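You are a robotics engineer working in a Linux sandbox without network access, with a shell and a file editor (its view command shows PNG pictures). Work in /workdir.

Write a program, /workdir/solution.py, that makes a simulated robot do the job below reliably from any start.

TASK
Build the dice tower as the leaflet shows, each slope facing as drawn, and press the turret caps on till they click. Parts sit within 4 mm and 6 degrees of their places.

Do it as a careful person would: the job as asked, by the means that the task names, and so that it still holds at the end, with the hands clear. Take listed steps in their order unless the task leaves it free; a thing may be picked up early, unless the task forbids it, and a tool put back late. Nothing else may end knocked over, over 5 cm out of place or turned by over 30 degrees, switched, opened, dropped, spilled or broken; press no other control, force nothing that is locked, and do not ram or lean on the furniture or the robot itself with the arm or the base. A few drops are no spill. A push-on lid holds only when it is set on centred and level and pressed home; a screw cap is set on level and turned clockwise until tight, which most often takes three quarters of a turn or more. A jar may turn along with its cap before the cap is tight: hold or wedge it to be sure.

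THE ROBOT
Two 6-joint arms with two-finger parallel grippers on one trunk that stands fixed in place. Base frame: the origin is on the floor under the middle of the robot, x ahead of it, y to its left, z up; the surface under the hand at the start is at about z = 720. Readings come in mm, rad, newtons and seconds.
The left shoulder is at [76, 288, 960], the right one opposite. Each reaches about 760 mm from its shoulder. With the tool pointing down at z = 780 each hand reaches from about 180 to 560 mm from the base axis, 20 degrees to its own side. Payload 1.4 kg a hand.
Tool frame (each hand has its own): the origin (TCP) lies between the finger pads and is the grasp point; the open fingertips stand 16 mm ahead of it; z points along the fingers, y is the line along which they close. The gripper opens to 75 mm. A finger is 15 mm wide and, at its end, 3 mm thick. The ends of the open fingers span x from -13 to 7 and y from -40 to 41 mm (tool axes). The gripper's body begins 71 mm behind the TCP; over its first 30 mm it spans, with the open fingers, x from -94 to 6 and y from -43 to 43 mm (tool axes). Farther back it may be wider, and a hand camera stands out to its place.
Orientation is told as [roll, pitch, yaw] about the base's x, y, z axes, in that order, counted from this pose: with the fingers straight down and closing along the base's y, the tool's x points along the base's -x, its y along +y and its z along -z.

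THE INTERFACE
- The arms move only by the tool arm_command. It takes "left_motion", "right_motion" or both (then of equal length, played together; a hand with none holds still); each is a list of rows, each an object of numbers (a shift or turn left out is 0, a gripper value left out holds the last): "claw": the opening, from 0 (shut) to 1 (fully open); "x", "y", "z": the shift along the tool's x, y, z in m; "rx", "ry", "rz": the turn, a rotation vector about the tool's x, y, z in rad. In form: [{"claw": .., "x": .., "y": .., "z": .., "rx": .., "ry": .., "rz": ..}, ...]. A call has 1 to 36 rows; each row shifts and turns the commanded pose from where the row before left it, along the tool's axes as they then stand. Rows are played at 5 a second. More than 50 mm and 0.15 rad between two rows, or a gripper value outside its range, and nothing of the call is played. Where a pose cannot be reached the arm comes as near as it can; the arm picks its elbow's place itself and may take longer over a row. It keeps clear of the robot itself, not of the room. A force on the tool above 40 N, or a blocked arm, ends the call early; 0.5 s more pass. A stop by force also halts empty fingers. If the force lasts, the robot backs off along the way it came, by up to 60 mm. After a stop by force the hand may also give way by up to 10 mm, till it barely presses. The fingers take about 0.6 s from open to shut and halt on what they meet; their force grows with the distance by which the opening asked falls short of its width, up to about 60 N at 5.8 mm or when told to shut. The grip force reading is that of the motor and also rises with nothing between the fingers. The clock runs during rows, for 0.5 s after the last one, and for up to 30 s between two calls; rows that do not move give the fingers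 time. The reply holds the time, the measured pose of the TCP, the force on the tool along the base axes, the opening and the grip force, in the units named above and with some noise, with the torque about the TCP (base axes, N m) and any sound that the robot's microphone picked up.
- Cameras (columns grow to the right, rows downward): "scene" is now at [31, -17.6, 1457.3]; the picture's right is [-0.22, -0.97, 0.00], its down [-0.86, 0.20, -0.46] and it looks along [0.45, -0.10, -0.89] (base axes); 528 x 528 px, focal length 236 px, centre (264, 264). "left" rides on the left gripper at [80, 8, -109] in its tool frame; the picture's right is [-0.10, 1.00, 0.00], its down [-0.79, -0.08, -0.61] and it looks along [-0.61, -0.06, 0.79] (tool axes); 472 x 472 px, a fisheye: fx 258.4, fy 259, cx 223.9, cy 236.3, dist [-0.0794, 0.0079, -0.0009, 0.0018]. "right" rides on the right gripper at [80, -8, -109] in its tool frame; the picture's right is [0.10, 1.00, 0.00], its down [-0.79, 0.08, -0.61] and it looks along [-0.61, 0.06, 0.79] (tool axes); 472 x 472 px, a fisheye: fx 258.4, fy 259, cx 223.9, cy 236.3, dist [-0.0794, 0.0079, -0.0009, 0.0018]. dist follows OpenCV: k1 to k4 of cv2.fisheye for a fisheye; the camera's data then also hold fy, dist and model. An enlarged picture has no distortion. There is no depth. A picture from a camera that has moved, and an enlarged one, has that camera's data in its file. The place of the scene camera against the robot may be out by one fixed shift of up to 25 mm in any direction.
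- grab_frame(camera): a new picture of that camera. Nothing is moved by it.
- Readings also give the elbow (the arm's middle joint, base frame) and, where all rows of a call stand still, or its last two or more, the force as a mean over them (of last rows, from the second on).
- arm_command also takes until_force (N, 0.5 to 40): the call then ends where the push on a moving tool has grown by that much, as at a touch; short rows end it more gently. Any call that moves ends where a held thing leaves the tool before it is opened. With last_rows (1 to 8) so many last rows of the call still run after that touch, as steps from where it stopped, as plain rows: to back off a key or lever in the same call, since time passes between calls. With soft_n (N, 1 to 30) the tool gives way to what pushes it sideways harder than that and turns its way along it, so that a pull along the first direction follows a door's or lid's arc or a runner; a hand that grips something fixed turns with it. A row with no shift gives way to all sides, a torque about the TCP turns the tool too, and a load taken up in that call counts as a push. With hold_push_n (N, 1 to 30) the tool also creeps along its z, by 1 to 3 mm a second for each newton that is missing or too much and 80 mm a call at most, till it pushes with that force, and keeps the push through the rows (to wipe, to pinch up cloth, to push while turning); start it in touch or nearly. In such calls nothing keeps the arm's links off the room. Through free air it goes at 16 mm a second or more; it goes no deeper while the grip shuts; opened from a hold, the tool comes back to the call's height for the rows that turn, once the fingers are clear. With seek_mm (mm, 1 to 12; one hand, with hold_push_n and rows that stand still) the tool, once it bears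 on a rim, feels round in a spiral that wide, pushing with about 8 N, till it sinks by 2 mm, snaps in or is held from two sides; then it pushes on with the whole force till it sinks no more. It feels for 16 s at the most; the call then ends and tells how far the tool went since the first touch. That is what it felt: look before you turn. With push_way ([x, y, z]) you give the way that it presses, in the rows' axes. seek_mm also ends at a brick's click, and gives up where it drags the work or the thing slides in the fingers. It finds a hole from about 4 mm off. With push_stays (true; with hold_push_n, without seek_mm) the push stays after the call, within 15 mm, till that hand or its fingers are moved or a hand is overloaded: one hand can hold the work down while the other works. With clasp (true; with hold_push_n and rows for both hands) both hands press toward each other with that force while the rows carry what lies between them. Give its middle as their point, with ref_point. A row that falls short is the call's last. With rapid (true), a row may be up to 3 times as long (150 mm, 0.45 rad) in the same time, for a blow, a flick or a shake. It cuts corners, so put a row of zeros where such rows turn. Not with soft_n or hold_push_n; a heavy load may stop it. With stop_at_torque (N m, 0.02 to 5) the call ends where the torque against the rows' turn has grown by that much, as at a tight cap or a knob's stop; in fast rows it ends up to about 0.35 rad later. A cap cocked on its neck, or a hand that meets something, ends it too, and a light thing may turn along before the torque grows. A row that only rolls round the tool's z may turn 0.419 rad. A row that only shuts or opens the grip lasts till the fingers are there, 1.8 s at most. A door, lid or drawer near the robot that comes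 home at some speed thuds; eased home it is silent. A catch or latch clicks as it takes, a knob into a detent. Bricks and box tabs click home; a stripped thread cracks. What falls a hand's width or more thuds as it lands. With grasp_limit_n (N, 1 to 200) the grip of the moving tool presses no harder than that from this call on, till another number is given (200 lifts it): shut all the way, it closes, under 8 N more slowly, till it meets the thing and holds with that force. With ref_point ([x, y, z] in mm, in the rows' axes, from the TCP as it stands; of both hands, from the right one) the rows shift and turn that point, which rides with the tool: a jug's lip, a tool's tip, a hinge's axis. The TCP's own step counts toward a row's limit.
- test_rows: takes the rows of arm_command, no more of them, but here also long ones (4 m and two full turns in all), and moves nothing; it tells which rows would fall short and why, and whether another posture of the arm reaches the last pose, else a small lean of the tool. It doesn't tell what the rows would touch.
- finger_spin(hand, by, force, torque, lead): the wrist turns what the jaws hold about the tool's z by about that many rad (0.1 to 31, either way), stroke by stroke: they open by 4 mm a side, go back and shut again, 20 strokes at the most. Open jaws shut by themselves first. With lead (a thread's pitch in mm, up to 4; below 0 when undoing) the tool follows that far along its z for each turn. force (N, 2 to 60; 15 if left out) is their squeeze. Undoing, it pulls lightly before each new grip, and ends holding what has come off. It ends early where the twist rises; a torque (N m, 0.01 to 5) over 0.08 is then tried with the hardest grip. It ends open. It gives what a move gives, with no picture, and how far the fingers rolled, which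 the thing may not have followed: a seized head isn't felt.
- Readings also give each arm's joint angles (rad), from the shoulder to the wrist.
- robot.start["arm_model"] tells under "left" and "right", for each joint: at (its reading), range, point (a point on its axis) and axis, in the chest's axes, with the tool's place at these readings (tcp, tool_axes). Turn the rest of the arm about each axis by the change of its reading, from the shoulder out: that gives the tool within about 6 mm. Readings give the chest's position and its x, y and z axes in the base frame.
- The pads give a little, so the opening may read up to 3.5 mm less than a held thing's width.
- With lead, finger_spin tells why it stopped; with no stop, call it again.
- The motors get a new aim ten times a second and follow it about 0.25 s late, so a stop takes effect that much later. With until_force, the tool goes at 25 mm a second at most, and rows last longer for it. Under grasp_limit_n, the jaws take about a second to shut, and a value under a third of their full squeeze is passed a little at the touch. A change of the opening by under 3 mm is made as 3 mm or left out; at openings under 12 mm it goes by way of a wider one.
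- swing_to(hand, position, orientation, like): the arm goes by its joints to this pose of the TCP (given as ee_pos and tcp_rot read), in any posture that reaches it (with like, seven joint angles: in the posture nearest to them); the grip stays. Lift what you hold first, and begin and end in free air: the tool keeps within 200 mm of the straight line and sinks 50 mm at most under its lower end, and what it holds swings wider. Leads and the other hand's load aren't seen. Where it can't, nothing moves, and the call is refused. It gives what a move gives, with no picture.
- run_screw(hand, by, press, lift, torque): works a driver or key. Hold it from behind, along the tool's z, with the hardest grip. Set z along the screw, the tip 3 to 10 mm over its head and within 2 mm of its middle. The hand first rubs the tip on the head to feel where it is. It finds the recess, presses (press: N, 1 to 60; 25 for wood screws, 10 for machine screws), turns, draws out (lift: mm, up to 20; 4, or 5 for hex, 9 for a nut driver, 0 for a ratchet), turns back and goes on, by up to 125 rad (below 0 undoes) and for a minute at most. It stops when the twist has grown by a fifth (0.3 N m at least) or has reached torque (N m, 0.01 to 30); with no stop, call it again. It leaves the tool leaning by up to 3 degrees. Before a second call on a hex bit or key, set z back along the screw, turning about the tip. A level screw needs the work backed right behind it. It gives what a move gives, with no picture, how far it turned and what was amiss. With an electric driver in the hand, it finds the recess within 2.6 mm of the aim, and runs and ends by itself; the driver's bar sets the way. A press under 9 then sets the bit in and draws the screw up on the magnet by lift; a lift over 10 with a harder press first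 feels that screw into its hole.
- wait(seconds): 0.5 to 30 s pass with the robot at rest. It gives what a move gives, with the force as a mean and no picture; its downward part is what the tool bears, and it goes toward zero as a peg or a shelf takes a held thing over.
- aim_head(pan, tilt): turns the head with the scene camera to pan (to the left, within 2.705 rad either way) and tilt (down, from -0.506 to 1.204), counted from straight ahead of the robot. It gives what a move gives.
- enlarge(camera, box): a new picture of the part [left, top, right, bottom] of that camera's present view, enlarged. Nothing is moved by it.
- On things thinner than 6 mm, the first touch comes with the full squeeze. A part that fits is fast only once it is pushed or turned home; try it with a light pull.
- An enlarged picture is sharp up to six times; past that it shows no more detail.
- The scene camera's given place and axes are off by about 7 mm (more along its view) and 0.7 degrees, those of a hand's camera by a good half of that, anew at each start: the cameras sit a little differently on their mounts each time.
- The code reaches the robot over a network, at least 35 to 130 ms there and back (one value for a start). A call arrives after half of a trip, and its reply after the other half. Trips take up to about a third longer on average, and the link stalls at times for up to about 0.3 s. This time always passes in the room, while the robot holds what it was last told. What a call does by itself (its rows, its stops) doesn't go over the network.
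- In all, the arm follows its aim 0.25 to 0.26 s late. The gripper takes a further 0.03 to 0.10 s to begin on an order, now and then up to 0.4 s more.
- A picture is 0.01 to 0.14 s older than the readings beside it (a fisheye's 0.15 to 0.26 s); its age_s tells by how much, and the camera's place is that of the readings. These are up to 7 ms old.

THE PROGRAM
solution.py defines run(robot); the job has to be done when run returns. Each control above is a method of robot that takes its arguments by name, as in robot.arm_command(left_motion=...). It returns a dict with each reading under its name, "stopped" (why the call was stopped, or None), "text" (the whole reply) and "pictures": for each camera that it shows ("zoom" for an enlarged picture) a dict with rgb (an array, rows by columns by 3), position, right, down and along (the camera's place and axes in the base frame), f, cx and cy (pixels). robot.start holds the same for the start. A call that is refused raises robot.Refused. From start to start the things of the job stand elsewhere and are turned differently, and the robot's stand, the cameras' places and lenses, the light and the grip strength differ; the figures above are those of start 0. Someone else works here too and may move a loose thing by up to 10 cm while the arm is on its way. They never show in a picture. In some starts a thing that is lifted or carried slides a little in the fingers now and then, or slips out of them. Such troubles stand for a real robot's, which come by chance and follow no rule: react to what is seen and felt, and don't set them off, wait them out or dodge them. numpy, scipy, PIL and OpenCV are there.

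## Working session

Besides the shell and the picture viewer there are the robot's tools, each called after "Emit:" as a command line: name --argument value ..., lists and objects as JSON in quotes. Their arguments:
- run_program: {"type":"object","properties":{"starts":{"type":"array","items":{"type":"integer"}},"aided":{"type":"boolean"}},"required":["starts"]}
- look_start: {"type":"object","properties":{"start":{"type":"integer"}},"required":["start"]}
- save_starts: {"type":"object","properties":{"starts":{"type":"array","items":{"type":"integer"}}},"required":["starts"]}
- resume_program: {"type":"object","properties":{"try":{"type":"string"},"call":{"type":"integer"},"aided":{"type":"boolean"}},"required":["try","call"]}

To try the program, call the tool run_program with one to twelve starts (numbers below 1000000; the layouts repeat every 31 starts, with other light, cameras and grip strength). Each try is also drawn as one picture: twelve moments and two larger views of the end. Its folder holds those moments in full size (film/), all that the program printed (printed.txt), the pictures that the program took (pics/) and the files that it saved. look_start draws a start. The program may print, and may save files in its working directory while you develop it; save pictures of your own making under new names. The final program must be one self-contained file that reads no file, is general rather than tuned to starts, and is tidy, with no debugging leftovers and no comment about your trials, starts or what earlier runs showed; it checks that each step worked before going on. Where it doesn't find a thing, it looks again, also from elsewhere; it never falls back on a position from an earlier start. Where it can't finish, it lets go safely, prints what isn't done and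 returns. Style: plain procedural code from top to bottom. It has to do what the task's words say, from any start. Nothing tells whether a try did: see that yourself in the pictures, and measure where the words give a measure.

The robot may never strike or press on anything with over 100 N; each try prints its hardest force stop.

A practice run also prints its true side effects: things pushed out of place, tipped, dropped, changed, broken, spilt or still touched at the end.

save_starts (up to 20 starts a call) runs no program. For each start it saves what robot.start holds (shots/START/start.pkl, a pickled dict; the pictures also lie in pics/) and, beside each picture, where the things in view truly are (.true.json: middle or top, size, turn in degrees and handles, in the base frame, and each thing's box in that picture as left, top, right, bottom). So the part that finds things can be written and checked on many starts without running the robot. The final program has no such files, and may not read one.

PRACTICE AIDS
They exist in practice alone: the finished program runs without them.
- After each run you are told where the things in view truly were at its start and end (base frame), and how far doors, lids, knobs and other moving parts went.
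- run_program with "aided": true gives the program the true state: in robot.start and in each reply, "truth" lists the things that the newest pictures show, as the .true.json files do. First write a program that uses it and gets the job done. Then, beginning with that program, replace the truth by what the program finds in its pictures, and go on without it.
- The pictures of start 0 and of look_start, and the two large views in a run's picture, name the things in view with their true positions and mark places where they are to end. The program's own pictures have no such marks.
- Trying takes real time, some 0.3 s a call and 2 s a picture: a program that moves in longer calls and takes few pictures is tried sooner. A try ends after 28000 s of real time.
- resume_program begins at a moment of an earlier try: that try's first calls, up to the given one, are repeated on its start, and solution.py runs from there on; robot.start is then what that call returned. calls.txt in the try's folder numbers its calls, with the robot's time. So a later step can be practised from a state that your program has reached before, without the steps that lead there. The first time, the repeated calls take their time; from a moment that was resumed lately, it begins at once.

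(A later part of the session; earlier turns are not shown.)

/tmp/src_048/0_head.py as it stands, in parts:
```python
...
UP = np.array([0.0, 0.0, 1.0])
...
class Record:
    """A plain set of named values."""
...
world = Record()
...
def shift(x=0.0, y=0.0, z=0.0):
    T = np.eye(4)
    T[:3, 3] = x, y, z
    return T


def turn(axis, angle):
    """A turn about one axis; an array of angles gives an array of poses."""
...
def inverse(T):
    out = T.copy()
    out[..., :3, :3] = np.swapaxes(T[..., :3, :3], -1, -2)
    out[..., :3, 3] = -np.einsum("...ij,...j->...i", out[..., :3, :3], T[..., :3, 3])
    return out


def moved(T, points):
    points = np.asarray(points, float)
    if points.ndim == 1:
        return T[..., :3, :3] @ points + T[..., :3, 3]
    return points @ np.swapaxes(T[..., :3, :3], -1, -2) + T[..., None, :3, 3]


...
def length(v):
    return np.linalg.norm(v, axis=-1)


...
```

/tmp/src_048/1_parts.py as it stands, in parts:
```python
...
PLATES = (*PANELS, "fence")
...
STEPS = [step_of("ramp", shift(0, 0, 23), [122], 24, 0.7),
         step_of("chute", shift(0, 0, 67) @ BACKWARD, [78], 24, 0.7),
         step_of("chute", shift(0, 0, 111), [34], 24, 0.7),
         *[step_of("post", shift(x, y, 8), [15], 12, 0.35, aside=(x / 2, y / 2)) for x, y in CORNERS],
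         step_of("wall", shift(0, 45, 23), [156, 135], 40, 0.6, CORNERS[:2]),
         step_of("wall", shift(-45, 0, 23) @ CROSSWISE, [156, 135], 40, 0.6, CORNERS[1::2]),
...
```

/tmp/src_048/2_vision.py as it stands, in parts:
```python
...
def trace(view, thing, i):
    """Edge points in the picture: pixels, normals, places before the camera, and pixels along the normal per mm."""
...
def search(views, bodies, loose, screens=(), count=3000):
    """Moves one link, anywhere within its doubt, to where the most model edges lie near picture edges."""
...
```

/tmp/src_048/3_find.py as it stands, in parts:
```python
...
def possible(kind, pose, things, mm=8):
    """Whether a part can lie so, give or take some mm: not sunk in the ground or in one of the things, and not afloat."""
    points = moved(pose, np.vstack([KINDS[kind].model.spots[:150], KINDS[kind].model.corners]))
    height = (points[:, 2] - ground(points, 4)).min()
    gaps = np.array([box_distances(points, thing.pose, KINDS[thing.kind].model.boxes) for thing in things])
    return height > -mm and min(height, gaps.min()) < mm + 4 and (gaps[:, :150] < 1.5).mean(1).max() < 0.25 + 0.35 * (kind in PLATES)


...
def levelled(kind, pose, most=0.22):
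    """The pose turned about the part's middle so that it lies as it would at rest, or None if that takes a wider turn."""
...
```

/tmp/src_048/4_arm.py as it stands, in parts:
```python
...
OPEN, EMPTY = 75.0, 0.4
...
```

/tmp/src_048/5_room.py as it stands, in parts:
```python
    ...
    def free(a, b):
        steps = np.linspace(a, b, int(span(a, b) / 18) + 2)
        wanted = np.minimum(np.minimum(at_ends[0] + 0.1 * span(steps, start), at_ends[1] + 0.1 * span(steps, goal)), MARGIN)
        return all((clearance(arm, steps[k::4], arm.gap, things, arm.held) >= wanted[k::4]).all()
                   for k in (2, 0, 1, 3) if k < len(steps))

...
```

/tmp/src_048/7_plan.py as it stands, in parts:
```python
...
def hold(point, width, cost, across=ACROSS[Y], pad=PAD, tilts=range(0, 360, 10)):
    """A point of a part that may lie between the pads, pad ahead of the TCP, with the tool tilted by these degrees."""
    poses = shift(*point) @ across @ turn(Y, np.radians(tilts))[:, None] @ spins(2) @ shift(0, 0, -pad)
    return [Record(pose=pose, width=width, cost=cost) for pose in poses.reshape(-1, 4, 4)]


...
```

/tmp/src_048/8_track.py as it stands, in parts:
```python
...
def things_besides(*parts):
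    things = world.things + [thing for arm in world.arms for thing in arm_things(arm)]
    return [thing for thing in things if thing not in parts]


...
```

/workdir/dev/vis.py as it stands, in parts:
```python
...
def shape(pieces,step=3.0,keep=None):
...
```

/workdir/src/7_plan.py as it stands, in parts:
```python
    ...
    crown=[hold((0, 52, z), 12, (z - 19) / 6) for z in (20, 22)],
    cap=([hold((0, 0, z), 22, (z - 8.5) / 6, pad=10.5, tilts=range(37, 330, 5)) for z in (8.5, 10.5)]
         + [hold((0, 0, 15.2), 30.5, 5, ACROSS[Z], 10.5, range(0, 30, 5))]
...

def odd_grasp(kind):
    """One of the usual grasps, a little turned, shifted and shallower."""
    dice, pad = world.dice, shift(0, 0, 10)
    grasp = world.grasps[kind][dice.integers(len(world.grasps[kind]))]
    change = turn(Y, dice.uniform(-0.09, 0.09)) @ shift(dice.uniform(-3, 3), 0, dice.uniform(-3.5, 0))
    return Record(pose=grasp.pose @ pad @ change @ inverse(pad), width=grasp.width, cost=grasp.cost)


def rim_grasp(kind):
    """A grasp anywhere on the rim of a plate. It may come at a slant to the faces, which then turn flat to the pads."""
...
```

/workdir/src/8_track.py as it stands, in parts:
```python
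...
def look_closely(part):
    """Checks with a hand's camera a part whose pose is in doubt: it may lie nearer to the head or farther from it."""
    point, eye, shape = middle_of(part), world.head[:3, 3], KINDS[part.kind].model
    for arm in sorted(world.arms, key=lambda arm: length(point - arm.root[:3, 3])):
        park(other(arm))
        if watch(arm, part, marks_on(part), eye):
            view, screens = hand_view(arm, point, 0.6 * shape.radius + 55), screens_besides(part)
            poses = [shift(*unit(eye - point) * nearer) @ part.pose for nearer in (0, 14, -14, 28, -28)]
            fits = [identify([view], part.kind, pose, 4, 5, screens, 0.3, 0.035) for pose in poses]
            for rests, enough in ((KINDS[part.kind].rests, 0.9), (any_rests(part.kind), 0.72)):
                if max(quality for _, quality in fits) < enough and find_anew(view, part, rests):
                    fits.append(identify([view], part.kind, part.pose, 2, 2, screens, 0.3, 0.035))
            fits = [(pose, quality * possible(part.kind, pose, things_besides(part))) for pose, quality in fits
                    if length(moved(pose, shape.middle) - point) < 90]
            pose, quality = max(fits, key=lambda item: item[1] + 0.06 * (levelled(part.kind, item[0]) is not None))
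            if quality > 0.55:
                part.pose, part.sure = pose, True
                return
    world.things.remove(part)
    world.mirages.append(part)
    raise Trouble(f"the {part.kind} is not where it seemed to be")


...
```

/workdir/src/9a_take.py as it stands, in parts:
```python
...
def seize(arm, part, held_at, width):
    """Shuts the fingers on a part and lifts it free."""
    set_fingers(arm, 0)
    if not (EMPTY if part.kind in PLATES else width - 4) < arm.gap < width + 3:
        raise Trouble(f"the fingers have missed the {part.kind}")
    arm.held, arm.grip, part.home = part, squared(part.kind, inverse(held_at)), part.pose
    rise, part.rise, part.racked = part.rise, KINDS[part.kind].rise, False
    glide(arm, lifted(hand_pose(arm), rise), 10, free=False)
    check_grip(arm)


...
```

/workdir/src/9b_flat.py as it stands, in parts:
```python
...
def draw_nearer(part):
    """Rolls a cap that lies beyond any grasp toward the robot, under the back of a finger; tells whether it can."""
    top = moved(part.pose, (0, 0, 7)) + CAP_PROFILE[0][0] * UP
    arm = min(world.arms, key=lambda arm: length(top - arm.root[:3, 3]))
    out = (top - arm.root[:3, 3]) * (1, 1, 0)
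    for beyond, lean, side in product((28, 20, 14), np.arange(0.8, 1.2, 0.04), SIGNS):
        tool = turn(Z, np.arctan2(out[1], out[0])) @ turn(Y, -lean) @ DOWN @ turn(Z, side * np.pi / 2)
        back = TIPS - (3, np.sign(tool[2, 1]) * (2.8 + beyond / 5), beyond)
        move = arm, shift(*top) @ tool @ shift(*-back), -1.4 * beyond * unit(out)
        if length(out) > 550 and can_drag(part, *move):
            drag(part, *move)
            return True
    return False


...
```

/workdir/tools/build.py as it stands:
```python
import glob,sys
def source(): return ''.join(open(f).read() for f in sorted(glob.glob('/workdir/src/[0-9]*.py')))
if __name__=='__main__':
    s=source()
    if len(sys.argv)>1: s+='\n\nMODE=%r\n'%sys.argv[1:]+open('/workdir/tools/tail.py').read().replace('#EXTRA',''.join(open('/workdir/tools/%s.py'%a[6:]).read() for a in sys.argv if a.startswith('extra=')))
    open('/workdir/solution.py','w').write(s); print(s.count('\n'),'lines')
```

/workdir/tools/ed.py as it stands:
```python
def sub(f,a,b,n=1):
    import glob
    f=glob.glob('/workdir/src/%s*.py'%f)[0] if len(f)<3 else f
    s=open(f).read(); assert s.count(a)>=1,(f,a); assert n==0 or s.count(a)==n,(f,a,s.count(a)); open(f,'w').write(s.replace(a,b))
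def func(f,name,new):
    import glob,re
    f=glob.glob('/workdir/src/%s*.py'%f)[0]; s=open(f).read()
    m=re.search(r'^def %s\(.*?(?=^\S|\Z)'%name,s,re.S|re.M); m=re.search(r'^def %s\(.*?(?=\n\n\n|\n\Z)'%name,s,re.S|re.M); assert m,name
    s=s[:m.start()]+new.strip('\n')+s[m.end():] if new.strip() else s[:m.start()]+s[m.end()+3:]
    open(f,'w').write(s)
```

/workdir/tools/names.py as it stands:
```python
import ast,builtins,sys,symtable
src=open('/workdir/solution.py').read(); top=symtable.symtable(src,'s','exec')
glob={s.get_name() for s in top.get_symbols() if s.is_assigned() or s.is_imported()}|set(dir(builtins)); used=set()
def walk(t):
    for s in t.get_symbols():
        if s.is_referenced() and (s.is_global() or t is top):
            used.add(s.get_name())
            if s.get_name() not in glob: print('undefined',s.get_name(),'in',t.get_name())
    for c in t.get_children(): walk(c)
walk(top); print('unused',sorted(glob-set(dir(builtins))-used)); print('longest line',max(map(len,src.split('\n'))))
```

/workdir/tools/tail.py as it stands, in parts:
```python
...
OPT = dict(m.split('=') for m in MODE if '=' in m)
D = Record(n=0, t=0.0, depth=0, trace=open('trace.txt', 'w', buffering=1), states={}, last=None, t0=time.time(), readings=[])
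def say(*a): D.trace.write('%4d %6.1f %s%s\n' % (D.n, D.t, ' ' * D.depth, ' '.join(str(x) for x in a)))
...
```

```bash
cd /workdir; sed -n 118,226p src/1_parts.py; grep "SLID" runs/03[01]*/trace.txt runs/048*/trace.txt | sed 's/runs.//; s/.trace.txt//; s/= allow_for_sliding//' | cut -c1-70 | paste - -
```

```text
        lines = [np.array([(-16, y, z), (16, y, z), (0, np.sign(y), 0), (0, np.sign(y), 0)]) for y in ys for z in printed]
        return model([prism([(s * x, z) for s in SIGNS for x, z in side], ys, paint), Record(planes=None, lines=lines)])
    legs = [prism([(s * x, z) for x, z in side + [(notch[0], height), (notch[0], 0)]], ys, paint) for s in SIGNS]
    return model(legs + [block((-notch[0], notch[0]), ys, (notch[1], height), paint)])


def crown_model():
    pieces = [square(a * 45, b * 45, z, 4.8, side) for a, b in product(SIGNS, SIGNS) for z, side in ((10, 1), (0, -1))]
    for s in SIGNS:
        pieces += [block((-58, 58), (s * 30, s * 58), (0, 10), "grey"), block((s * 30, s * 58), (-30, 30), (0, 10), "grey"),
                   block((-16, 16), (s * 46, s * 58), (10, 26), "grey"), block((s * 46, s * 58), (-16, 16), (10, 26), "grey")]
    return model(pieces)


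CAP_PROFILE = [(11, 0), (11, 13), (1.4, 30.3), (0.9, 30.6)]


def cap_model():
    return model([rod(0, 0, CAP_PROFILE, "blue"), circle(0, 0, 0, 4.1, -1)], 1.5)


def rack_model(stock):
    pieces = [block((-40, 240), (-120, 120), (0, BOARD), "board"), block((-20, 20), (-102.5, 102.5), (BOARD, 22), "board")]
    for s in SIGNS:
        pieces += [block((150, 210), (y + s * 2.7, y + s * 8.7), (BOARD, 20), "board") for y in SLOTS]
        pieces += [block((65 + s * 3.7, 65 + s * 9.7), (5, 80), (BOARD, 17), "board")]
    return model(pieces + [solid(moved(pose, piece.points), piece.paint)
                           for kind, pose in stock for piece in KINDS[kind].model.solids], 5.0)


def finger_model(side):
    """In the tool's frame, with the fingers shut. Only the edges of its tapered end are looked for."""
    sections = [(16, -5.3, 0, 2.8), (4, -16.6, 0, 5), (-8, -27.4, 0.7, 7), (-22, -39.8, 1.5, 12.1),
                (-38, -55.3, 2.7, 19.4), (-52, -72, 3.5, 26), (-71, -94, 3.5, 24)]
    rings = [[(x, side * y, z) for x in (back, 5.6) for y in (inner, outer)] for z, back, inner, outer in sections]
    pieces = [solid(a + b) for a, b in zip(rings, rings[1:])]
    for piece in pieces[4:]:
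        piece.lines = []
    return model(pieces)


def hand_model():
    return model([block((-94, 6), (-45, 45), (-101, -71)), block((-78, -10), (-34, 34), (-200, -101)),
                  block((-10, 82), (-16, 16), (-150, -125)), block((82, 108), (-24, 24), (-142, -111))], 50)


def kind_of(shape, paint=None, folds=1, rests=(), lookalikes=(), rise=55, berth=0):
    """folds: how many turns about its z look the same; rests: how it may lie other than upright; lookalikes: turns
    about its middle that leave its outline much the same; rise: how far the hand has to go up to be clear of it;
    berth: the further room that an arm has to leave around it."""
    about = shift(*shape.middle)
    return Record(model=shape, paint=paint, folds=folds, rests=[np.eye(4), *rests], rise=rise, berth=berth,
                  lookalikes=[about @ flip @ inverse(about) for flip in lookalikes])


UPRIGHT, OVER, BACKWARD, FLAT, PRONE = np.eye(4), turn(X, np.pi), turn(Z, np.pi), turn(X, np.pi / 2), turn(Y, np.pi / 2)
SIDEWAYS = [FLAT, inverse(FLAT), PRONE, inverse(PRONE)]
TUMBLED, FLIPS = [OVER, *SIDEWAYS], [BACKWARD, OVER, BACKWARD @ OVER]
KINDS = dict(
    base=kind_of(model(base_pieces(), 3.0), "brown"),
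    ramp=kind_of(slope_model("green", [(-33, 0), (-33, 36), (33, 1), (33, 0)]), "green", 1, TUMBLED, FLIPS),
    chute=kind_of(slope_model("orange", [(-33, 43.5), (8, 20), (5.5, 15.7), (-33, 37.8)]), "orange", 1, TUMBLED, FLIPS),
    post=kind_of(post_model(), "wood", 4, [PRONE], [OVER], 85),
    wall=kind_of(plate_model("brick", 40, 4, 133, printed=(6, 17)), "brick", 2, [FLAT]),
    window=kind_of(plate_model("glass", 40, 4, 133), "glass", 2, [FLAT]),
    gate=kind_of(plate_model("red", 40, 4, 133, notch=(23, 40)), "red", 2, [FLAT], [OVER]),
    crown=kind_of(crown_model(), "grey", 4, [OVER]),
    cap=kind_of(cap_model(), "blue", 12, [PRONE, turn(Y, 2.08)]),
    fence=kind_of(plate_model("yellow", 56.5, 6, 34, (2.5, 3)), "yellow", 2, [FLAT]))

PANELS = ("wall", "window", "gate")
PLATES = (*PANELS, "fence")
SLOTS = (82.5, 27.5, -27.5, -82.5)
STOCK = ([("post", shift(0, y, BOARD)) for y in SLOTS] + [("wall", shift(180, y, BOARD)) for y in SLOTS]
         + [("fence", shift(65, 42.5, BOARD) @ turn(Z, np.pi / 2))])
KINDS.update(rack=kind_of(rack_model([]), "board"), full_rack=kind_of(rack_model(STOCK), "board"),
             leaflet=kind_of(model([block((19 * k, 170), (-215, 215), (33 * k, 33 * k + 33)) for k in range(8)], 50)),
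             mast=kind_of(model([block((-60, 70), (-50, 50), (0, 800))], 50), berth=25),
             trunk=kind_of(model([block((-100, 165), (-520, 520), (65, 160))], 100), berth=10),
             clutter=kind_of(model([block((180, 900), (-700, 700), (0, 160))], 200)),
             hand=kind_of(hand_model(), berth=25),
             finger_a=kind_of(finger_model(-1), berth=25), finger_b=kind_of(finger_model(1), berth=25),
             wrist=kind_of(model([block((-126, 11), (-44, 44), (-86, 44))], 50), berth=20),
             limb=kind_of(model([block((-45, 45), (-45, 45), (-30, 280))], 50), berth=25))


def step_of(kind, seat, entries, span, within, guides=(), aside=(0, 0), lean=1.0, weights=(1, 1, 0.25, 25, 25), tip=0.0):
    """seat: the part's pose on the base; entries: the heights over it at which it meets what guides it; span: half
    the width of that fit; within: how exactly it has to meet; guides: the corners whose posts it fits on or between;
    weights: how much an error counts along the part's axes and about its level ones; tip: the slant at which it
    enters, one end first."""
    return Record(kind=kind, seat=seat, entries=entries, within=within, guides=guides, aside=aside, lean=lean, tip=tip,
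                  weights=np.array([*weights, max(span, 4)]))


# The leaflet's steps. The base's x runs from the tower to the tray, and an unturned slope falls along it.
CORNERS = ((45, 45), (-45, 45), (45, -45), (-45, -45))
CROSSWISE = turn(Z, np.pi / 2)
STEPS = [step_of("ramp", shift(0, 0, 23), [122], 24, 0.7),
         step_of("chute", shift(0, 0, 67) @ BACKWARD, [78], 24, 0.7),
         step_of("chute", shift(0, 0, 111), [34], 24, 0.7),
         *[step_of("post", shift(x, y, 8), [15], 12, 0.35, aside=(x / 2, y / 2)) for x, y in CORNERS],
         step_of("wall", shift(0, 45, 23), [156, 135], 40, 0.6, CORNERS[:2]),
         step_of("wall", shift(-45, 0, 23) @ CROSSWISE, [156, 135], 40, 0.6, CORNERS[1::2]),
         step_of("window", shift(0, -45, 23), [156, 135], 40, 0.6, CORNERS[2:]),
         step_of("gate", shift(45, 0, 23) @ CROSSWISE, [156, 135], 40, 0.6, CORNERS[::2]),
         step_of("crown", shift(0, 0, 158), [21], 55, 0.75, CORNERS),
         *[step_of("cap", shift(x, y, 168), [11], 0, 0.55, [(x, y)], lean=0.42) for x, y in CORNERS],
         step_of("fence", shift(174, 0, 8) @ CROSSWISE, [22], 55, 0.5, weights=(0.3, 1, 0.2, 10, 12), tip=0.025)]
030_start2: 564  984.7      SLID [-0.0 -0.1 3.6][-0.0 0.1 -0.0]	030_start45: 256  518.1      SLID [0.1 0.5 -8.3][0.0 -0.0 0.0]
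030_start45: 508  934.4      SLID [-0.1 -0.1 2.0][-0.0 0.1 -0.0]	030_start69: 543  981.2      SLID [-0.2 0.1 -3.5][0.1 0.2 -0.0]
030_start69: 590 1062.2      SLID [0.2 -0.2 8.4][-0.1 -0.3 0.0]	030_start72: 577 1056.8      SLID [0.0 -0.2 4.4][-0.0 -0.1 -0.2]
030_start74: 435  856.9      SLID [-0.1 -0.1 3.3][-0.0 0.1 0.0]	030_start75: 523  994.4      SLID [0.0 -0.0 1.5][-0.0 -0.0 -0.0]
030_start75: 626 1174.2      SLID [-0.0 0.1 2.4][0.1 -0.0 0.0]	030_start77: 657 1192.8      SLID [0.3 -0.1 3.3][-0.1 -0.3 0.0]
030_start79: 554  966.3      SLID [0.4 -0.1 4.3][-0.1 -0.2 -0.0]	030_start79: 610 1057.4      SLID [0.1 -0.1 -3.8][-0.0 -0.1 0.1]
030_start80: 390  769.3      SLID [-0.1 -0.0 2.0][-0.0 0.2 0.0]	030_start80: 499  957.2      SLID [0.1 -0.1 4.9][-0.1 -0.0 0.0]
031_start21: 391  740.0      SLID [0.0 -0.1 1.7][-0.0 -0.1 -0.0]	031_start22: 253  492.6      SLID [-0.1 -0.0 1.6][-0.0 0.1 -0.1]
031_start26: 439  839.5      SLID [0.4 -0.1 3.2][-0.0 -0.4 -0.0]	031_start28: 560  973.6      SLID [-0.2 -0.2 9.7][-0.1 0.0 0.0]
031_start30: 474  872.5      SLID [0.0 -0.0 1.8][-0.0 -0.0 -0.0]	031_start76: 450  833.8      SLID [0.0 -0.1 2.8][-0.0 -0.1 -0.0]
031_start76: 560 1018.4      SLID [-0.0 -0.1 5.6][-0.1 -0.0 0.0]	048_start58: 520  938.7      SLID [-0.0 0.1 3.2][0.1 0.0 0.0]
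048_start59: 481  912.7      SLID [-0.7 0.3 6.0][0.2 0.1 -0.0]	048_start59: 596 1095.3      SLID [0.3 -0.0 2.6][-0.1 -0.2 0.1]
048_start59: 645 1176.4      SLID [0.0 0.0 -2.7][0.0 -0.0 0.1]	048_start61: 555 1022.1      SLID [0.0 0.1 -4.4][0.0 0.1 0.0]
048_start81: 524  933.1      SLID [0.6 -0.2 7.5][-0.0 -0.0 0.0]	048_start83: 512  928.2      SLID [0.1 -0.1 2.0][-0.0 -0.1 -0.0]
048_start84: 607 1078.3      SLID [0.5 -0.1 2.9][-0.1 -0.4 -0.0]	048_start84: 621 1091.0      SLID [-0.0 0.2 -14.1][0.1 0.0 -0.1]
048_start86: 437  831.9      SLID [0.1 -0.0 1.7][-0.0 -0.1 -0.0]	048_start87: 658 1126.2      SLID [0.0 -0.1 4.6][-0.1 0.0 0.0]
048_start88: 561 1024.5      SLID [-0.2 -0.3 10.1][-0.2 -0.2 0.1]	048_start91: 481  855.3      SLID [0.4 -0.4 -11.5][-0.0 -0.0 -0.0]
048_start91: 536  940.4      SLID [0.0 -0.0 1.7][-0.0 -0.0 -0.0]	
```

```bash
cd /workdir/tools; cat > slid.py <<'E'
import glob,re,pickle,numpy as np
C=[]
for f in sorted(glob.glob('/workdir/runs/0*/trace.txt')):
    run=f.split('/')[-2]
    if run[:3] not in ('030','031','048'): continue
    cur=None; prev=0
    for l in open(f):
        try: n=int(l.split()[0])
        except: continue
        m=re.search(r'hover_at \w+ step(\d+) (\d+)',l)
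        if m:
            if cur is None: cur=[]
            cur.append(dict(run=run,n=n,step=int(m.group(1)),entry=int(m.group(2)),err=0.0,first=True,old=0.0))
        if cur is None: continue
        m=re.search(r'look_at_work .* d \[(\S+) (\S+) (\S+)\]\[',l)
        if m:
            for c in cur:
                if c['first']: c['first']=False
                else: c['err']+=float(m.group(3))
        m=re.search(r'SLID \[(\S+) (\S+) (\S+)\]\[',l)
        if m:
            cur[-1]['old']=float(m.group(3))
            for c in cur: c['err']+=float(m.group(3))
        m=re.search(r'push_on \[0.0 0.0 -6.0\].* h (\S+)',l)
        if m:
            for c in cur: c['err']-=float(m.group(1)); c['h']=float(m.group(1))
            C+=[c for c in cur if 3<=c['step']<=10]; cur=None
        if 'left the tool' in l or 'put_back' in l: cur=None
pickle.dump(C,open('/tmp/slid.pkl','wb'))
print(len(C))
for name,ks in (('post',(3,4,5,6)),('wall',(7,8)),('window',(9,)),('gate',(10,))):
    c=[x for x in C if x['step'] in ks]; e=np.array([x['err'] for x in c]); r=np.array([x['err']-x['old'] for x in c]); h=np.array([x['h'] for x in c])
    print(name,len(c),'before',np.percentile(e,(0,2,10,50,90,98,100)).round(1),'after',np.percentile(r,(0,2,10,50,90,98,100)).round(1),'h',np.percentile(h,(0,10,50,90,100)).round(1))
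for x in C:
    if abs(x['err']-x['old'])>3: print(x['run'],x['n'],x['step'],x['entry'],round(x['err'],1),x['old'])
E
python3 slid.py
```

```text
425
post 143 before [-11.9  -9.3  -0.8  -0.2   0.4   0.7   1.6] after [-11.7  -1.6  -0.8  -0.2   0.4   0.7   1.6] h [-1.3 -0.3  0.3  0.9  1.8]
wall 146 before [-3.5 -1.3 -0.4  0.3  1.1  3.4  5.9] after [-3.5 -0.9 -0.4  0.3  0.8  1.1  1.5] h [-1.4 -0.9 -0.4  0.1  3.7]
window 70 before [-8.7 -5.2 -0.4  0.1  4.7  8.9 10.3] after [-8.9 -0.6 -0.5  0.1  0.5  1.2  5.4] h [-5.2 -0.4  0.1  0.5  0.6]
gate 66 before [-2.6 -1.4  0.1  0.5  1.1  1.3  1.5] after [-0.4 -0.2  0.1  0.5  1.2  1.4  1.9] h [-1.2 -1.1 -0.5 -0.2  0.2]
030_start45 505 7 156 -1.4 2.0
030_start45 521 7 135 -3.5 0.0
048_start84 604 9 156 -6.0 2.9
048_start84 618 9 135 -8.7 -14.1
048_start91 422 6 15 -11.6 0.0
048_start91 452 6 15 -11.7 0.0
```

```bash
cd /workdir; cat > tools/slips.py <<'E'
import glob,re,sys
for f in sorted(glob.glob('/workdir/runs/0*/trace.txt')):
    run=f.split('/')[-2]
    if int(run[:3])<int(sys.argv[1]): continue
    held=None; L=open(f).read().split('\n')
    for i,l in enumerate(L):
        m=re.search(r' take (\w+) (\w+)@\[(.*?)\]',l)
        if m: held=m.groups()
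        if 'RAISE' in l and 'left the tool' in l:
            nxt=next((k for k in L[i:] if re.search(r' (take \w+|look_closely) %s@'%held[1],k)),'')
            m=re.search(r'@\[(.*?)\]',nxt)
            end=[x for x in open(f.replace('trace','printed')).read().split('\n') if x.startswith(('The tower','Stopped'))]
            print(run,l.split()[0],held[1],'['+held[2]+']','->',m and m.group(1),'|',end and end[0][:40])
E
python3 tools/slips.py 20
```

```text
020_start18 70 base [553 -175 720 144 0] -> None | []
021_start12 123 ramp [487 408 727 112 11] -> 552 323 720 84 1 | Stopped: the cap is not where it seemed 
021_start18 1140 cap [628 264 731 -23 90] -> 577 224 731 119 90 | Stopped: no way to take the cap.
021_start18 1161 cap [572 226 731 121 90] -> 377 144 739 -104 89 | Stopped: no way to take the cap.
021_start18 1198 cap [372 144 739 74 90] -> 646 -82 736 -56 119 | Stopped: no way to take the cap.
021_start2 234 chute [700 241 720 -22 0] -> 686 119 720 -8 0 | Stopped: no way to take the wall.
021_start5 771 cap [412 358 739 149 90] -> 453 315 744 77 118 | The tower is built.
021_start5 1020 cap [354 466 731 -85 90] -> 552 112 720 175 1 | The tower is built.
021_start8 520 window [537 -400 728 -1 0] -> 596 44 720 91 2 | Stopped: no way to take the window.
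022_start12 352 post [249 -308 728 -2 0] -> 368 33 729 -73 90 | The tower is built.
022_start2 2188 crown [485 54 728 -1 0] -> 517 16 728 70 0 | The tower is built.
022_start45 621 window [526 -372 728 -13 0] -> 365 -18 720 168 2 | Stopped: no way to take the window.
022_start50 784 cap [349 219 739 63 90] -> 409 235 739 -20 90 | Stopped: the left arm did not get there 
022_start50 1041 cap [442 227 739 69 90] -> 639 -9 731 -11 90 | Stopped: the left arm did not get there 
023_start2 495 wall [536 -505 728 4 0] -> 336 -438 724 -87 21 | Stopped: no way to take the wall.
023_start69 527 wall [475 -468 728 -5 0] -> 286 -396 721 -95 21 | Stopped: no way to take the wall.
029_start73 724 cap [374 85 720 129 0] -> 627 -64 736 51 119 | Stopped: no way to take the cap.
030_start2 81 base [568 -121 720 -90 0] -> 546 -114 720 -84 0 | The tower is built.
030_start2 105 base [546 -114 720 -84 0] -> 589 -107 720 -82 0 | The tower is built.
030_start69 755 cap [439 121 739 78 90] -> 250 19 736 -110 119 | The tower is built.
030_start69 849 cap [272 -213 720 133 0] -> 434 230 728 -7 0 | The tower is built.
030_start75 123 ramp [322 147 728 108 0] -> 324 150 728 109 0 | The tower is built.
031_start20 683 crown [482 128 728 77 0] -> 488 122 728 73 0 | The tower is built.
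031_start21 760 cap [545 172 728 112 0] -> 579 127 728 178 1 | The tower is built.
031_start23 197 chute [331 45 720 164 0] -> 329 39 720 164 0 | The tower is built.
031_start23 777 crown [504 143 728 65 0] -> 505 143 727 65 0 | The tower is built.
031_start23 955 cap [441 288 728 -72 0] -> 473 204 744 87 118 | The tower is built.
031_start23 1229 fence [418 -337 728 94 0] -> 428 -329 740 94 2 | The tower is built.
031_start27 65 base [542 78 720 -90 0] -> 535 82 720 -89 0 | Stopped: no progress.
031_start30 309 post [285 -423 728 -1 0] -> 285 -422 728 1 0 | Stopped: a cap is missing.
031_start30 818 cap [290 109 728 -147 0] -> 453 116 744 175 119 | Stopped: a cap is missing.
031_start30 972 cap [345 281 739 76 90] -> 545 409 754 -100 90 | Stopped: a cap is missing.
048_start82 909 cap [520 213 728 114 0] -> 535 171 728 19 0 | The tower is built.
048_start85 152 ramp [410 429 720 93 0] -> 456 400 721 87 8 | The tower is built.
048_start85 263 chute [399 218 728 -102 0] -> 480 188 743 -89 20 | The tower is built.
048_start91 768 crown [497 391 720 16 0] -> 576 303 728 7 0 | The tower is built.
048_start91 1046 cap [457 23 720 -148 0] -> 751 -253 736 -9 119 | The tower is built.
```

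```bash
cd /workdir; cat src/4_arm.py; cat tools/ed.py; ls tools
```

```text
# ---------------------------------------------------------------- the arms

AXES = (Z, Y, Y, Y, X, Z)
LINKS = (shift(20), shift(0, 0, 264), shift(-60, 0, 245), shift(0, 0, 74), shift(), shift(44, 0, 166.3))
LOWEST = np.array([-1.7, -0.9, 0.42, -1.5, -1.5, -2.02])
HIGHEST = np.array([1.7, 2.0, 2.7, 1.5, 1.5, 2.02])
STIFFNESS = np.array([80e3, 80e3, 80e3, 11e3, 11e3, 11e3])
# How far a joint trails its aim when it turns back and when it turns on, and how widely it lands.
TRAIL = np.array([(-5.5, -22, -21, -16, -13, -10), (5.5, 21, 15, 13.5, 13, 10)]) / 1000
SCATTER = np.array([1.7, 3.3, 4.5, 3.7, 2.0, 2.3]) / 1000
# By what share of a row the joints of the wrist lag behind the others.
LAG = np.array([0, 0, 0, 0.6, 0.65, 0.65])
SHOULDER = np.eye(6)[1]
DOWN = np.diag([-1.0, 1.0, -1.0, 1.0])
OPEN, EMPTY = 75.0, 0.4
NEWTONS_PER_MM3 = 1.1e-5


def new_arm(name, side):
    """offsets: true joint angles less those read; mount: the camera in the tool's frame; grip: the held part in it."""
    return Record(name=name, side=side, root=shift(60, 300 * side, 960), offsets=np.zeros(6), trail=TRAIL.copy(),
                  mount=None, reading=None, aim=None, gap=OPEN, held=None, grip=None)


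def other(arm):
    return next(item for item in world.arms if item is not arm)


def arm_frames(arm, joints):
    """The frame at each joint and, last, that of the tool."""
    frames = [np.broadcast_to(arm.root, joints.shape[:-1] + (4, 4))]
    for k, (axis, onward) in enumerate(zip(AXES, LINKS)):
        frames.append(frames[-1] @ turn(axis, joints[..., k]) @ onward)
    return frames


def tool_pose(arm, joints):
    return arm_frames(arm, joints)[-1]


def joints_now(arm):
    return arm.reading + arm.offsets


def hand_pose(arm):
    return tool_pose(arm, joints_now(arm))


def joints_for(arm, pose):
    """The joint angles for poses of the tool; out of range where a pose is too far away."""
    wrist = moved(pose, -LINKS[5][:3, 3]) - arm.root[:3, 3]
    bearing = np.arctan2(wrist[..., 1], wrist[..., 0])
    local = turn(Z, -bearing) @ pose
    lean, pitch = -np.arcsin(local[..., 1, 2].clip(-1, 1)), np.arctan2(local[..., 0, 2], local[..., 2, 2]) % (2 * np.pi)
    rest = turn(X, -lean) @ turn(Y, -pitch) @ local
    x = np.hypot(wrist[..., 0], wrist[..., 1]) - LINKS[0][0, 3] - LINKS[3][2, 3] * np.sin(pitch)
    z = wrist[..., 2] - LINKS[3][2, 3] * np.cos(pitch)
    upper, fore = LINKS[1][2, 3], length(LINKS[2][:3, 3])
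    cosine = (x ** 2 + z ** 2 - upper ** 2 - fore ** 2) / (2 * upper * fore)
    bend = np.arccos(np.clip(cosine, -1, 1))
    shoulder = np.arctan2(x, z) - np.arctan2(fore * np.sin(bend), upper + fore * np.cos(bend))
    elbow = bend - np.arctan2(LINKS[2][0, 3], LINKS[2][2, 3])
    return np.stack([bearing, shoulder, elbow, pitch - shoulder - elbow, lean, np.arctan2(rest[..., 1, 0], rest[..., 0, 0])], -1)


def leeway(arm, joints):
    """How far the joints are from the nearest end of their ranges; below zero where they are out of range."""
    reading = joints - arm.offsets
    return np.minimum(reading - LOWEST, HIGHEST - reading).min(-1)


def joints_near(arm, pose, start):
    """The joint angles for a pose; where it is out of range, those from which the fingers come nearest to it."""
    joints, low, high = joints_for(arm, pose), LOWEST + arm.offsets, HIGHEST + arm.offsets
    if leeway(arm, joints) >= 0:
        return joints
    return least_squares(lambda joints: to_step(inverse(pose) @ tool_pose(arm, joints)) * (1, 1, 1, 60, 60, 60),
                         np.clip(start, low + 0.001, high - 0.001), bounds=(low, high), max_nfev=40).x


def jacobian(arm, joints, point):
    """How a point that rides with the tool, given in the tool's frame, shifts and turns with each joint."""
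    *frames, tool = arm_frames(arm, joints)
    axes = np.stack([frame[..., :3, axis] for frame, axis in zip(frames, AXES)], -2)
    levers = moved(tool, point)[..., None, :] - np.stack([frame[..., :3, 3] for frame in frames], -2)
    return np.swapaxes(np.concatenate([np.cross(axes, levers), axes], -1), -1, -2)


def strain(arm, joints, force, point):
    """How far the joints have to be aimed beyond where they are, to push with a force at a point of the tool."""
    return force @ jacobian(arm, joints, point)[..., :3, :] / STIFFNESS


def load_strain(arm, joints):
    if arm.held is None:
        return np.zeros_like(joints)
    shape = KINDS[arm.held.kind].model
    return strain(arm, joints, NEWTONS_PER_MM3 * shape.volume * UP, moved(arm.grip, shape.balance))


def read_pose(reply, arm):
    roll, pitch, yaw = reply[arm.name + "_tcp_rot"]
    return shift(*reply[arm.name + "_ee_pos"]) @ turn(Z, yaw) @ turn(Y, pitch) @ turn(X, roll) @ DOWN


def note(reply):
    """Takes over the readings of a reply."""
    world.clicks += any(sound in (reply.get("heard") or "") for sound in ("snap", "click"))
    for arm in world.arms:
        arm.reading, arm.gap = joints_for(arm, read_pose(reply, arm)), reply[arm.name + "_finger_gap"]
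        if arm.held is not None:
            arm.held.pose = hand_pose(arm) @ arm.grip
    return reply


def aim_afresh(arm):
    """Aims the arm at where it is, so that its aim is known: small errors add up over many rows, and a stop cuts them short."""
    arm.aim = arm.reading + arm.trail.mean(0) + load_strain(arm, joints_now(arm))
    pose = tool_pose(arm, arm.aim)
    angles = Rotation.from_matrix((pose @ DOWN)[:3, :3]).as_euler("xyz")
    with suppress(world.robot.Refused):
        note(world.robot.swing_to(hand=arm.name, position=pose[:3, 3].tolist(), orientation=angles.tolist()))


def send(arm, aims, gap=None):
    """Plays joint aims as rows. Raises Trouble if the robot stops or falls short on the way."""
    rows, pose = [], tool_pose(arm, arm.aim)
    for aim in aims:
        step = to_step(inverse(pose) @ tool_pose(arm, aim))
        count = int(max(length(step[:3]) / 45, length(step[3:]) / 0.135)) + 1
        for after in tool_pose(arm, np.linspace(arm.aim, aim, count + 1)[1:]):
            step = to_step(inverse(pose) @ after) / (1000, 1000, 1000, 1, 1, 1)
            rows.append(dict(zip(("x", "y", "z", "rx", "ry", "rz"), step.tolist())))
            pose = after
        arm.aim = aim
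    if gap is not None:
        rows[0]["claw"] = float(np.clip(gap / OPEN, 0, 1))
    for first in range(0, len(rows), 36):
        try:
            reply = note(world.robot.arm_command(**{arm.name + "_motion": rows[first:first + 36]}))
            stopped = reply["stopped"] or "out of reach" * ("out of reach" in reply["text"])
        except world.robot.Refused as refusal:
            stopped = f"refused: {refusal}"
        if stopped:
            aim_afresh(arm)
            raise Trouble(f"the {arm.name} arm did not get there ({stopped})")


def follow(arm, path, beyond=0.0, free=True):
    """Goes through joint angles, one a row. Each joint is aimed ahead by what it trails, and slackened at the end.

    beyond is a further strain, for pushing. A move through free air also teaches how far the joints trail.
    """
    points = np.vstack([joints_now(arm), path])
    ways = np.sign(np.diff(points, axis=0)) * (np.ptp(points, axis=0) > 0.001)
    aims = points[1:] - arm.offsets + load_strain(arm, points[1:]) + arm.trail.mean(0) + beyond
    ahead = aims + ways * (arm.trail[1] - arm.trail[0]) / 2
    ahead[:-1] += LAG * np.diff(ahead, axis=0)
    send(arm, np.clip([*ahead, *[ahead[-1]] * 3, aims[-1]], LOWEST - 0.025, HIGHEST + 0.025))
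    if free:
        miss = points[-1] - joints_now(arm)
        if np.abs(miss).max() > 0.12:
            aim_afresh(arm)
            raise Trouble(f"something holds the {arm.name} arm back")
        lesson = 0.35 * np.clip(miss, -0.012, 0.012) * (ways[-1] == np.array([[-1], [1]]))
        arm.trail = np.clip(arm.trail + lesson, TRAIL - 0.016, TRAIL + 0.016)


def eased(count):
    """Shares of a way, in so many rows, that start and end slowly."""
    return (1 - np.cos(np.pi * np.arange(1, count + 1) / count)) / 2


def swing(arm, start, goal):
    """The rows of a straight way in the joints."""
    poses = tool_pose(arm, np.linspace(start, goal, 9))
    steps = np.array([to_step(step) for step in inverse(poses[:-1]) @ poses[1:]])
    count = int(max(length(steps[:, :3]).sum() / 28, length(steps[:, 3:]).sum() / 0.09)) + 2
    return start + eased(count)[:, None] * (goal - start)


def line(arm, goal, pace):
    """The rows of a straight way of the tool to a pose, with about so many mm in each."""
    start = hand_pose(arm)
    step = to_step(inverse(start) @ goal)
    count = int(max(length(step[:3]) / pace, length(step[3:]) / 0.08)) + 1
    rows = [joints_now(arm)]
    for share in eased(count):
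        rows.append(joints_near(arm, start @ from_step(step * share), rows[-1]))
    return rows[1:]


def glide(arm, goal, pace=14.0, **options):
    follow(arm, line(arm, goal, pace), **options)


def set_fingers(arm, gap):
    send(arm, [arm.aim] * 4, gap)


JOINT_SETS = [np.flatnonzero(used) for used in product((0, 1), repeat=6)][1:]


def error_from(arm, goal, point, weights):
    """The weighted shift and turn that would bring a point of the tool to where it is with the tool at a goal."""
    pose = hand_pose(arm)
    return weights @ np.r_[moved(goal, point) - moved(pose, point), to_step(goal @ inverse(pose))[3:]]


def line_up(arm, goal, point, weights, within):
    """Nudges the tool to a pose till the weighted error of a point of it is within bounds; tells that error.

    A joint that is moved lands a little off and the others stay put, so each nudge moves as few as will do.
    """
    errors = []
    for attempt in range(12):
        joints, error = joints_now(arm), error_from(arm, goal, point, weights)
        errors.append(error)
        stuck = attempt > 3 and length(np.ptp(errors[-4:], axis=0)) < 0.2 * length(error)
        if length(error) < within * (1 + attempt / 12) or stuck:
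            break
        effect, options = weights @ jacobian(arm, joints, point), []
        for used in JOINT_SETS:
            change = np.zeros(6)
            change[used] = np.linalg.lstsq(effect[:, used], error, rcond=None)[0]
            left, spread = length(error - effect @ change), effect[:, used] * (SCATTER[used] + 0.03 * np.abs(change[used]))
            if left < 0.75 * length(error) and leeway(arm, joints + change) > min(leeway(arm, joints) - 0.001, 0.04):
                options.append((left ** 2 + 0.6 * (spread ** 2).sum(), joints + change))
        if not options:
            break
        follow(arm, [min(options, key=lambda item: item[0])[1]])
    return length(error_from(arm, goal, point, weights))
def sub(f,a,b,n=1):
    import glob
    f=glob.glob('/workdir/src/%s*.py'%f)[0] if len(f)<3 else f
    s=open(f).read(); assert s.count(a)>=1,(f,a); assert n==0 or s.count(a)==n,(f,a,s.count(a)); open(f,'w').write(s.replace(a,b))
def func(f,name,new):
    import glob,re
    f=glob.glob('/workdir/src/%s*.py'%f)[0]; s=open(f).read()
    m=re.search(r'^def %s\(.*?(?=^\S|\Z)'%name,s,re.S|re.M); m=re.search(r'^def %s\(.*?(?=\n\n\n|\n\Z)'%name,s,re.S|re.M); assert m,name
    s=s[:m.start()]+new.strip('\n')+s[m.end():] if new.strip() else s[:m.start()]+s[m.end()+3:]
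    open(f,'w').write(s)
basep.py
body.py
build.py
cal.py
caps.py
capstat.py
desc.py
dragt.py
drift.py
drop.py
drop2.py
drop3.py
drop4.py
dry.py
dry2.py
dry3.py
ed.py
fall.py
far.py
farcap.py
fence.py
first.py
flat.py
forces.py
ins.py
lg.py
lost.py
m1.py
m2.py
m3.py
m4.py
m5.py
m6.py
meas.py
mont.py
names.py
over.py
phys.py
rd.py
rp.py
rp2.py
s
seats.py
show
slid.py
slips.py
sol.py
t1.py
t2.py
t3.py
t4.py
t5.py
t6.py
t7.py
t8.py
tail.py
top.py
topv.py
trial.py
tru.py
why.py
```

```bash
cd /workdir; grep -h "RAISE.*left the tool" runs/0*/trace.txt | sed 's/.*RAISE \([a-z_]*\).*row \([0-9]*\).*/\1:\2/' | tr '\n' ' '; cd tools; python3 - <<'E'
from ed import *
sub('9a','''    if not (EMPTY if part.kind in PLATES else width - 4) < arm.gap < width + 3:
''','''    least = EMPTY if part.kind in PLATES else (2 * CAP_RADIUS if part.kind == "cap" else width) - 4
    if not least < arm.gap < width + 3:
''')
sub('9a','"""Shuts the fingers on a part and lifts it free."""','"""Shuts the fingers on a part, which may turn it square to them, and lifts it free."""')
sub('1_','CAP_PROFILE = [(11, 0), (11, 13), (1.4, 30.3), (0.9, 30.6)]','CAP_RADIUS = 11\nCAP_PROFILE = [(CAP_RADIUS, 0), (CAP_RADIUS, 13), (1.4, 30.3), (0.9, 30.6)]')
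sub('9b','CAP_PROFILE[0][0] * UP','CAP_RADIUS * UP')
func('7','odd_grasp','''
def odd_grasp(kind):
    """One of the usual grasps, a little turned and, unless a pad bears on a cap's tip or rim, shifted and shallower."""
    dice, pad = world.dice, shift(0, 0, 10)
    grasp = world.grasps[kind][dice.integers(len(world.grasps[kind]))]
    play = kind != "cap" or grasp.width == 2 * CAP_RADIUS
    change = turn(Y, dice.uniform(-0.09, 0.09)) @ shift(*play * dice.uniform((-3, 0, -3.5), (3, 0, 0)))
    return Record(pose=grasp.pose @ pad @ change @ inverse(pad), width=grasp.width, cost=grasp.cost)
''')
sub('7','hold((0, 0, z), 22, (z - 8.5)','hold((0, 0, z), 2 * CAP_RADIUS, (z - 8.5)')
sub('8','''            fits = [(pose, quality * possible(part.kind, pose, things_besides(part))) for pose, quality in fits
                    if length(moved(pose, shape.middle) - point) < 90]
            pose, quality = max(fits, key=lambda item: item[1] + 0.06 * (levelled(part.kind, item[0]) is not None))
            if quality > 0.55:
                part.pose, part.sure = pose, True
                return
''','''            fits = [(pose, quality) for pose, quality in fits if quality > 0.55
                    and length(moved(pose, shape.middle) - point) < 90 and possible(part.kind, pose, things_besides(part))]
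            if fits:
                part.pose = max(fits, key=lambda item: item[1] + 0.06 * (levelled(part.kind, item[0]) is not None))[0]
                part.sure = True
                return
''')
E
cat > dropp.py <<'E'
_build_in2, _travel_to2 = build_in, travel_to
D.drops = None
def build_in(arm, place, tool):
    if D.drops is None:
        D.rng = np.random.default_rng(int(abs(world.robot.start['left_ee_pos'][0]) * 10) + int(OPT.get('seed', 0)))
        D.drops = [] if 'resume' in OPT else list(D.rng.choice(eval(OPT['drop']), int(OPT.get('drops', 1)), replace=False))
    k = STEPS.index(place.step)
    if k in D.drops:
        D.drops.remove(k); inner = world.robot; row = int(D.rng.integers(4, 13))
        class Dropper:
            start = inner.start; Refused = inner.Refused
            def __getattr__(s, name): return getattr(inner, name)
            def arm_command(s, **kw):
                key = arm.name + '_motion'; rows = kw[key][:row + 3]; rows[min(row, len(rows) - 1) - 1]['claw'] = (arm.gap + 10) / 75; world.robot = inner
                inner.arm_command(**{key: rows}); r = inner.arm_command(**{key: [dict(claw=0.0)] * 3}); say('FORCED DROP', k, row)
                return {**r, 'stopped': 'forced: the held thing left the tool'}
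        world.robot = Dropper()
    return _build_in2(arm, place, tool)
E
cd ..; python3 tools/build.py; python3 tools/names.py; python3 tools/build.py 'steps=[3,4,5,6,7,8,9,10]' skip=1 'drop=[7,8,9,10]' drops=2 extra=dropp
```

```text
take:8 set_down:11 build_in:8 take:7 set_down:6 take:9 take:7 take:9 set_down:7 build_in:9 set_down:7 set_down:17 set_down:7 build_in:8 take:7 line_up:5 build_in:13 build_in:31 build_in:7 build_in:7 put_back:27 set_down:20 build_in:14 build_in:24 build_in:8 set_down:5 set_down:7 set_down:6 build_in:6 take:8 build_in:5 build_in:7 take:7 take:8 build_in:9 build_in:5 take:7 take:9 build_in:7 set_down:17 build_in:6 build_in:7 build_in:9 build_in:9 build_in:9 2533 lines
unused ['cap_hold', 'run']
longest line 134
2682 lines
```

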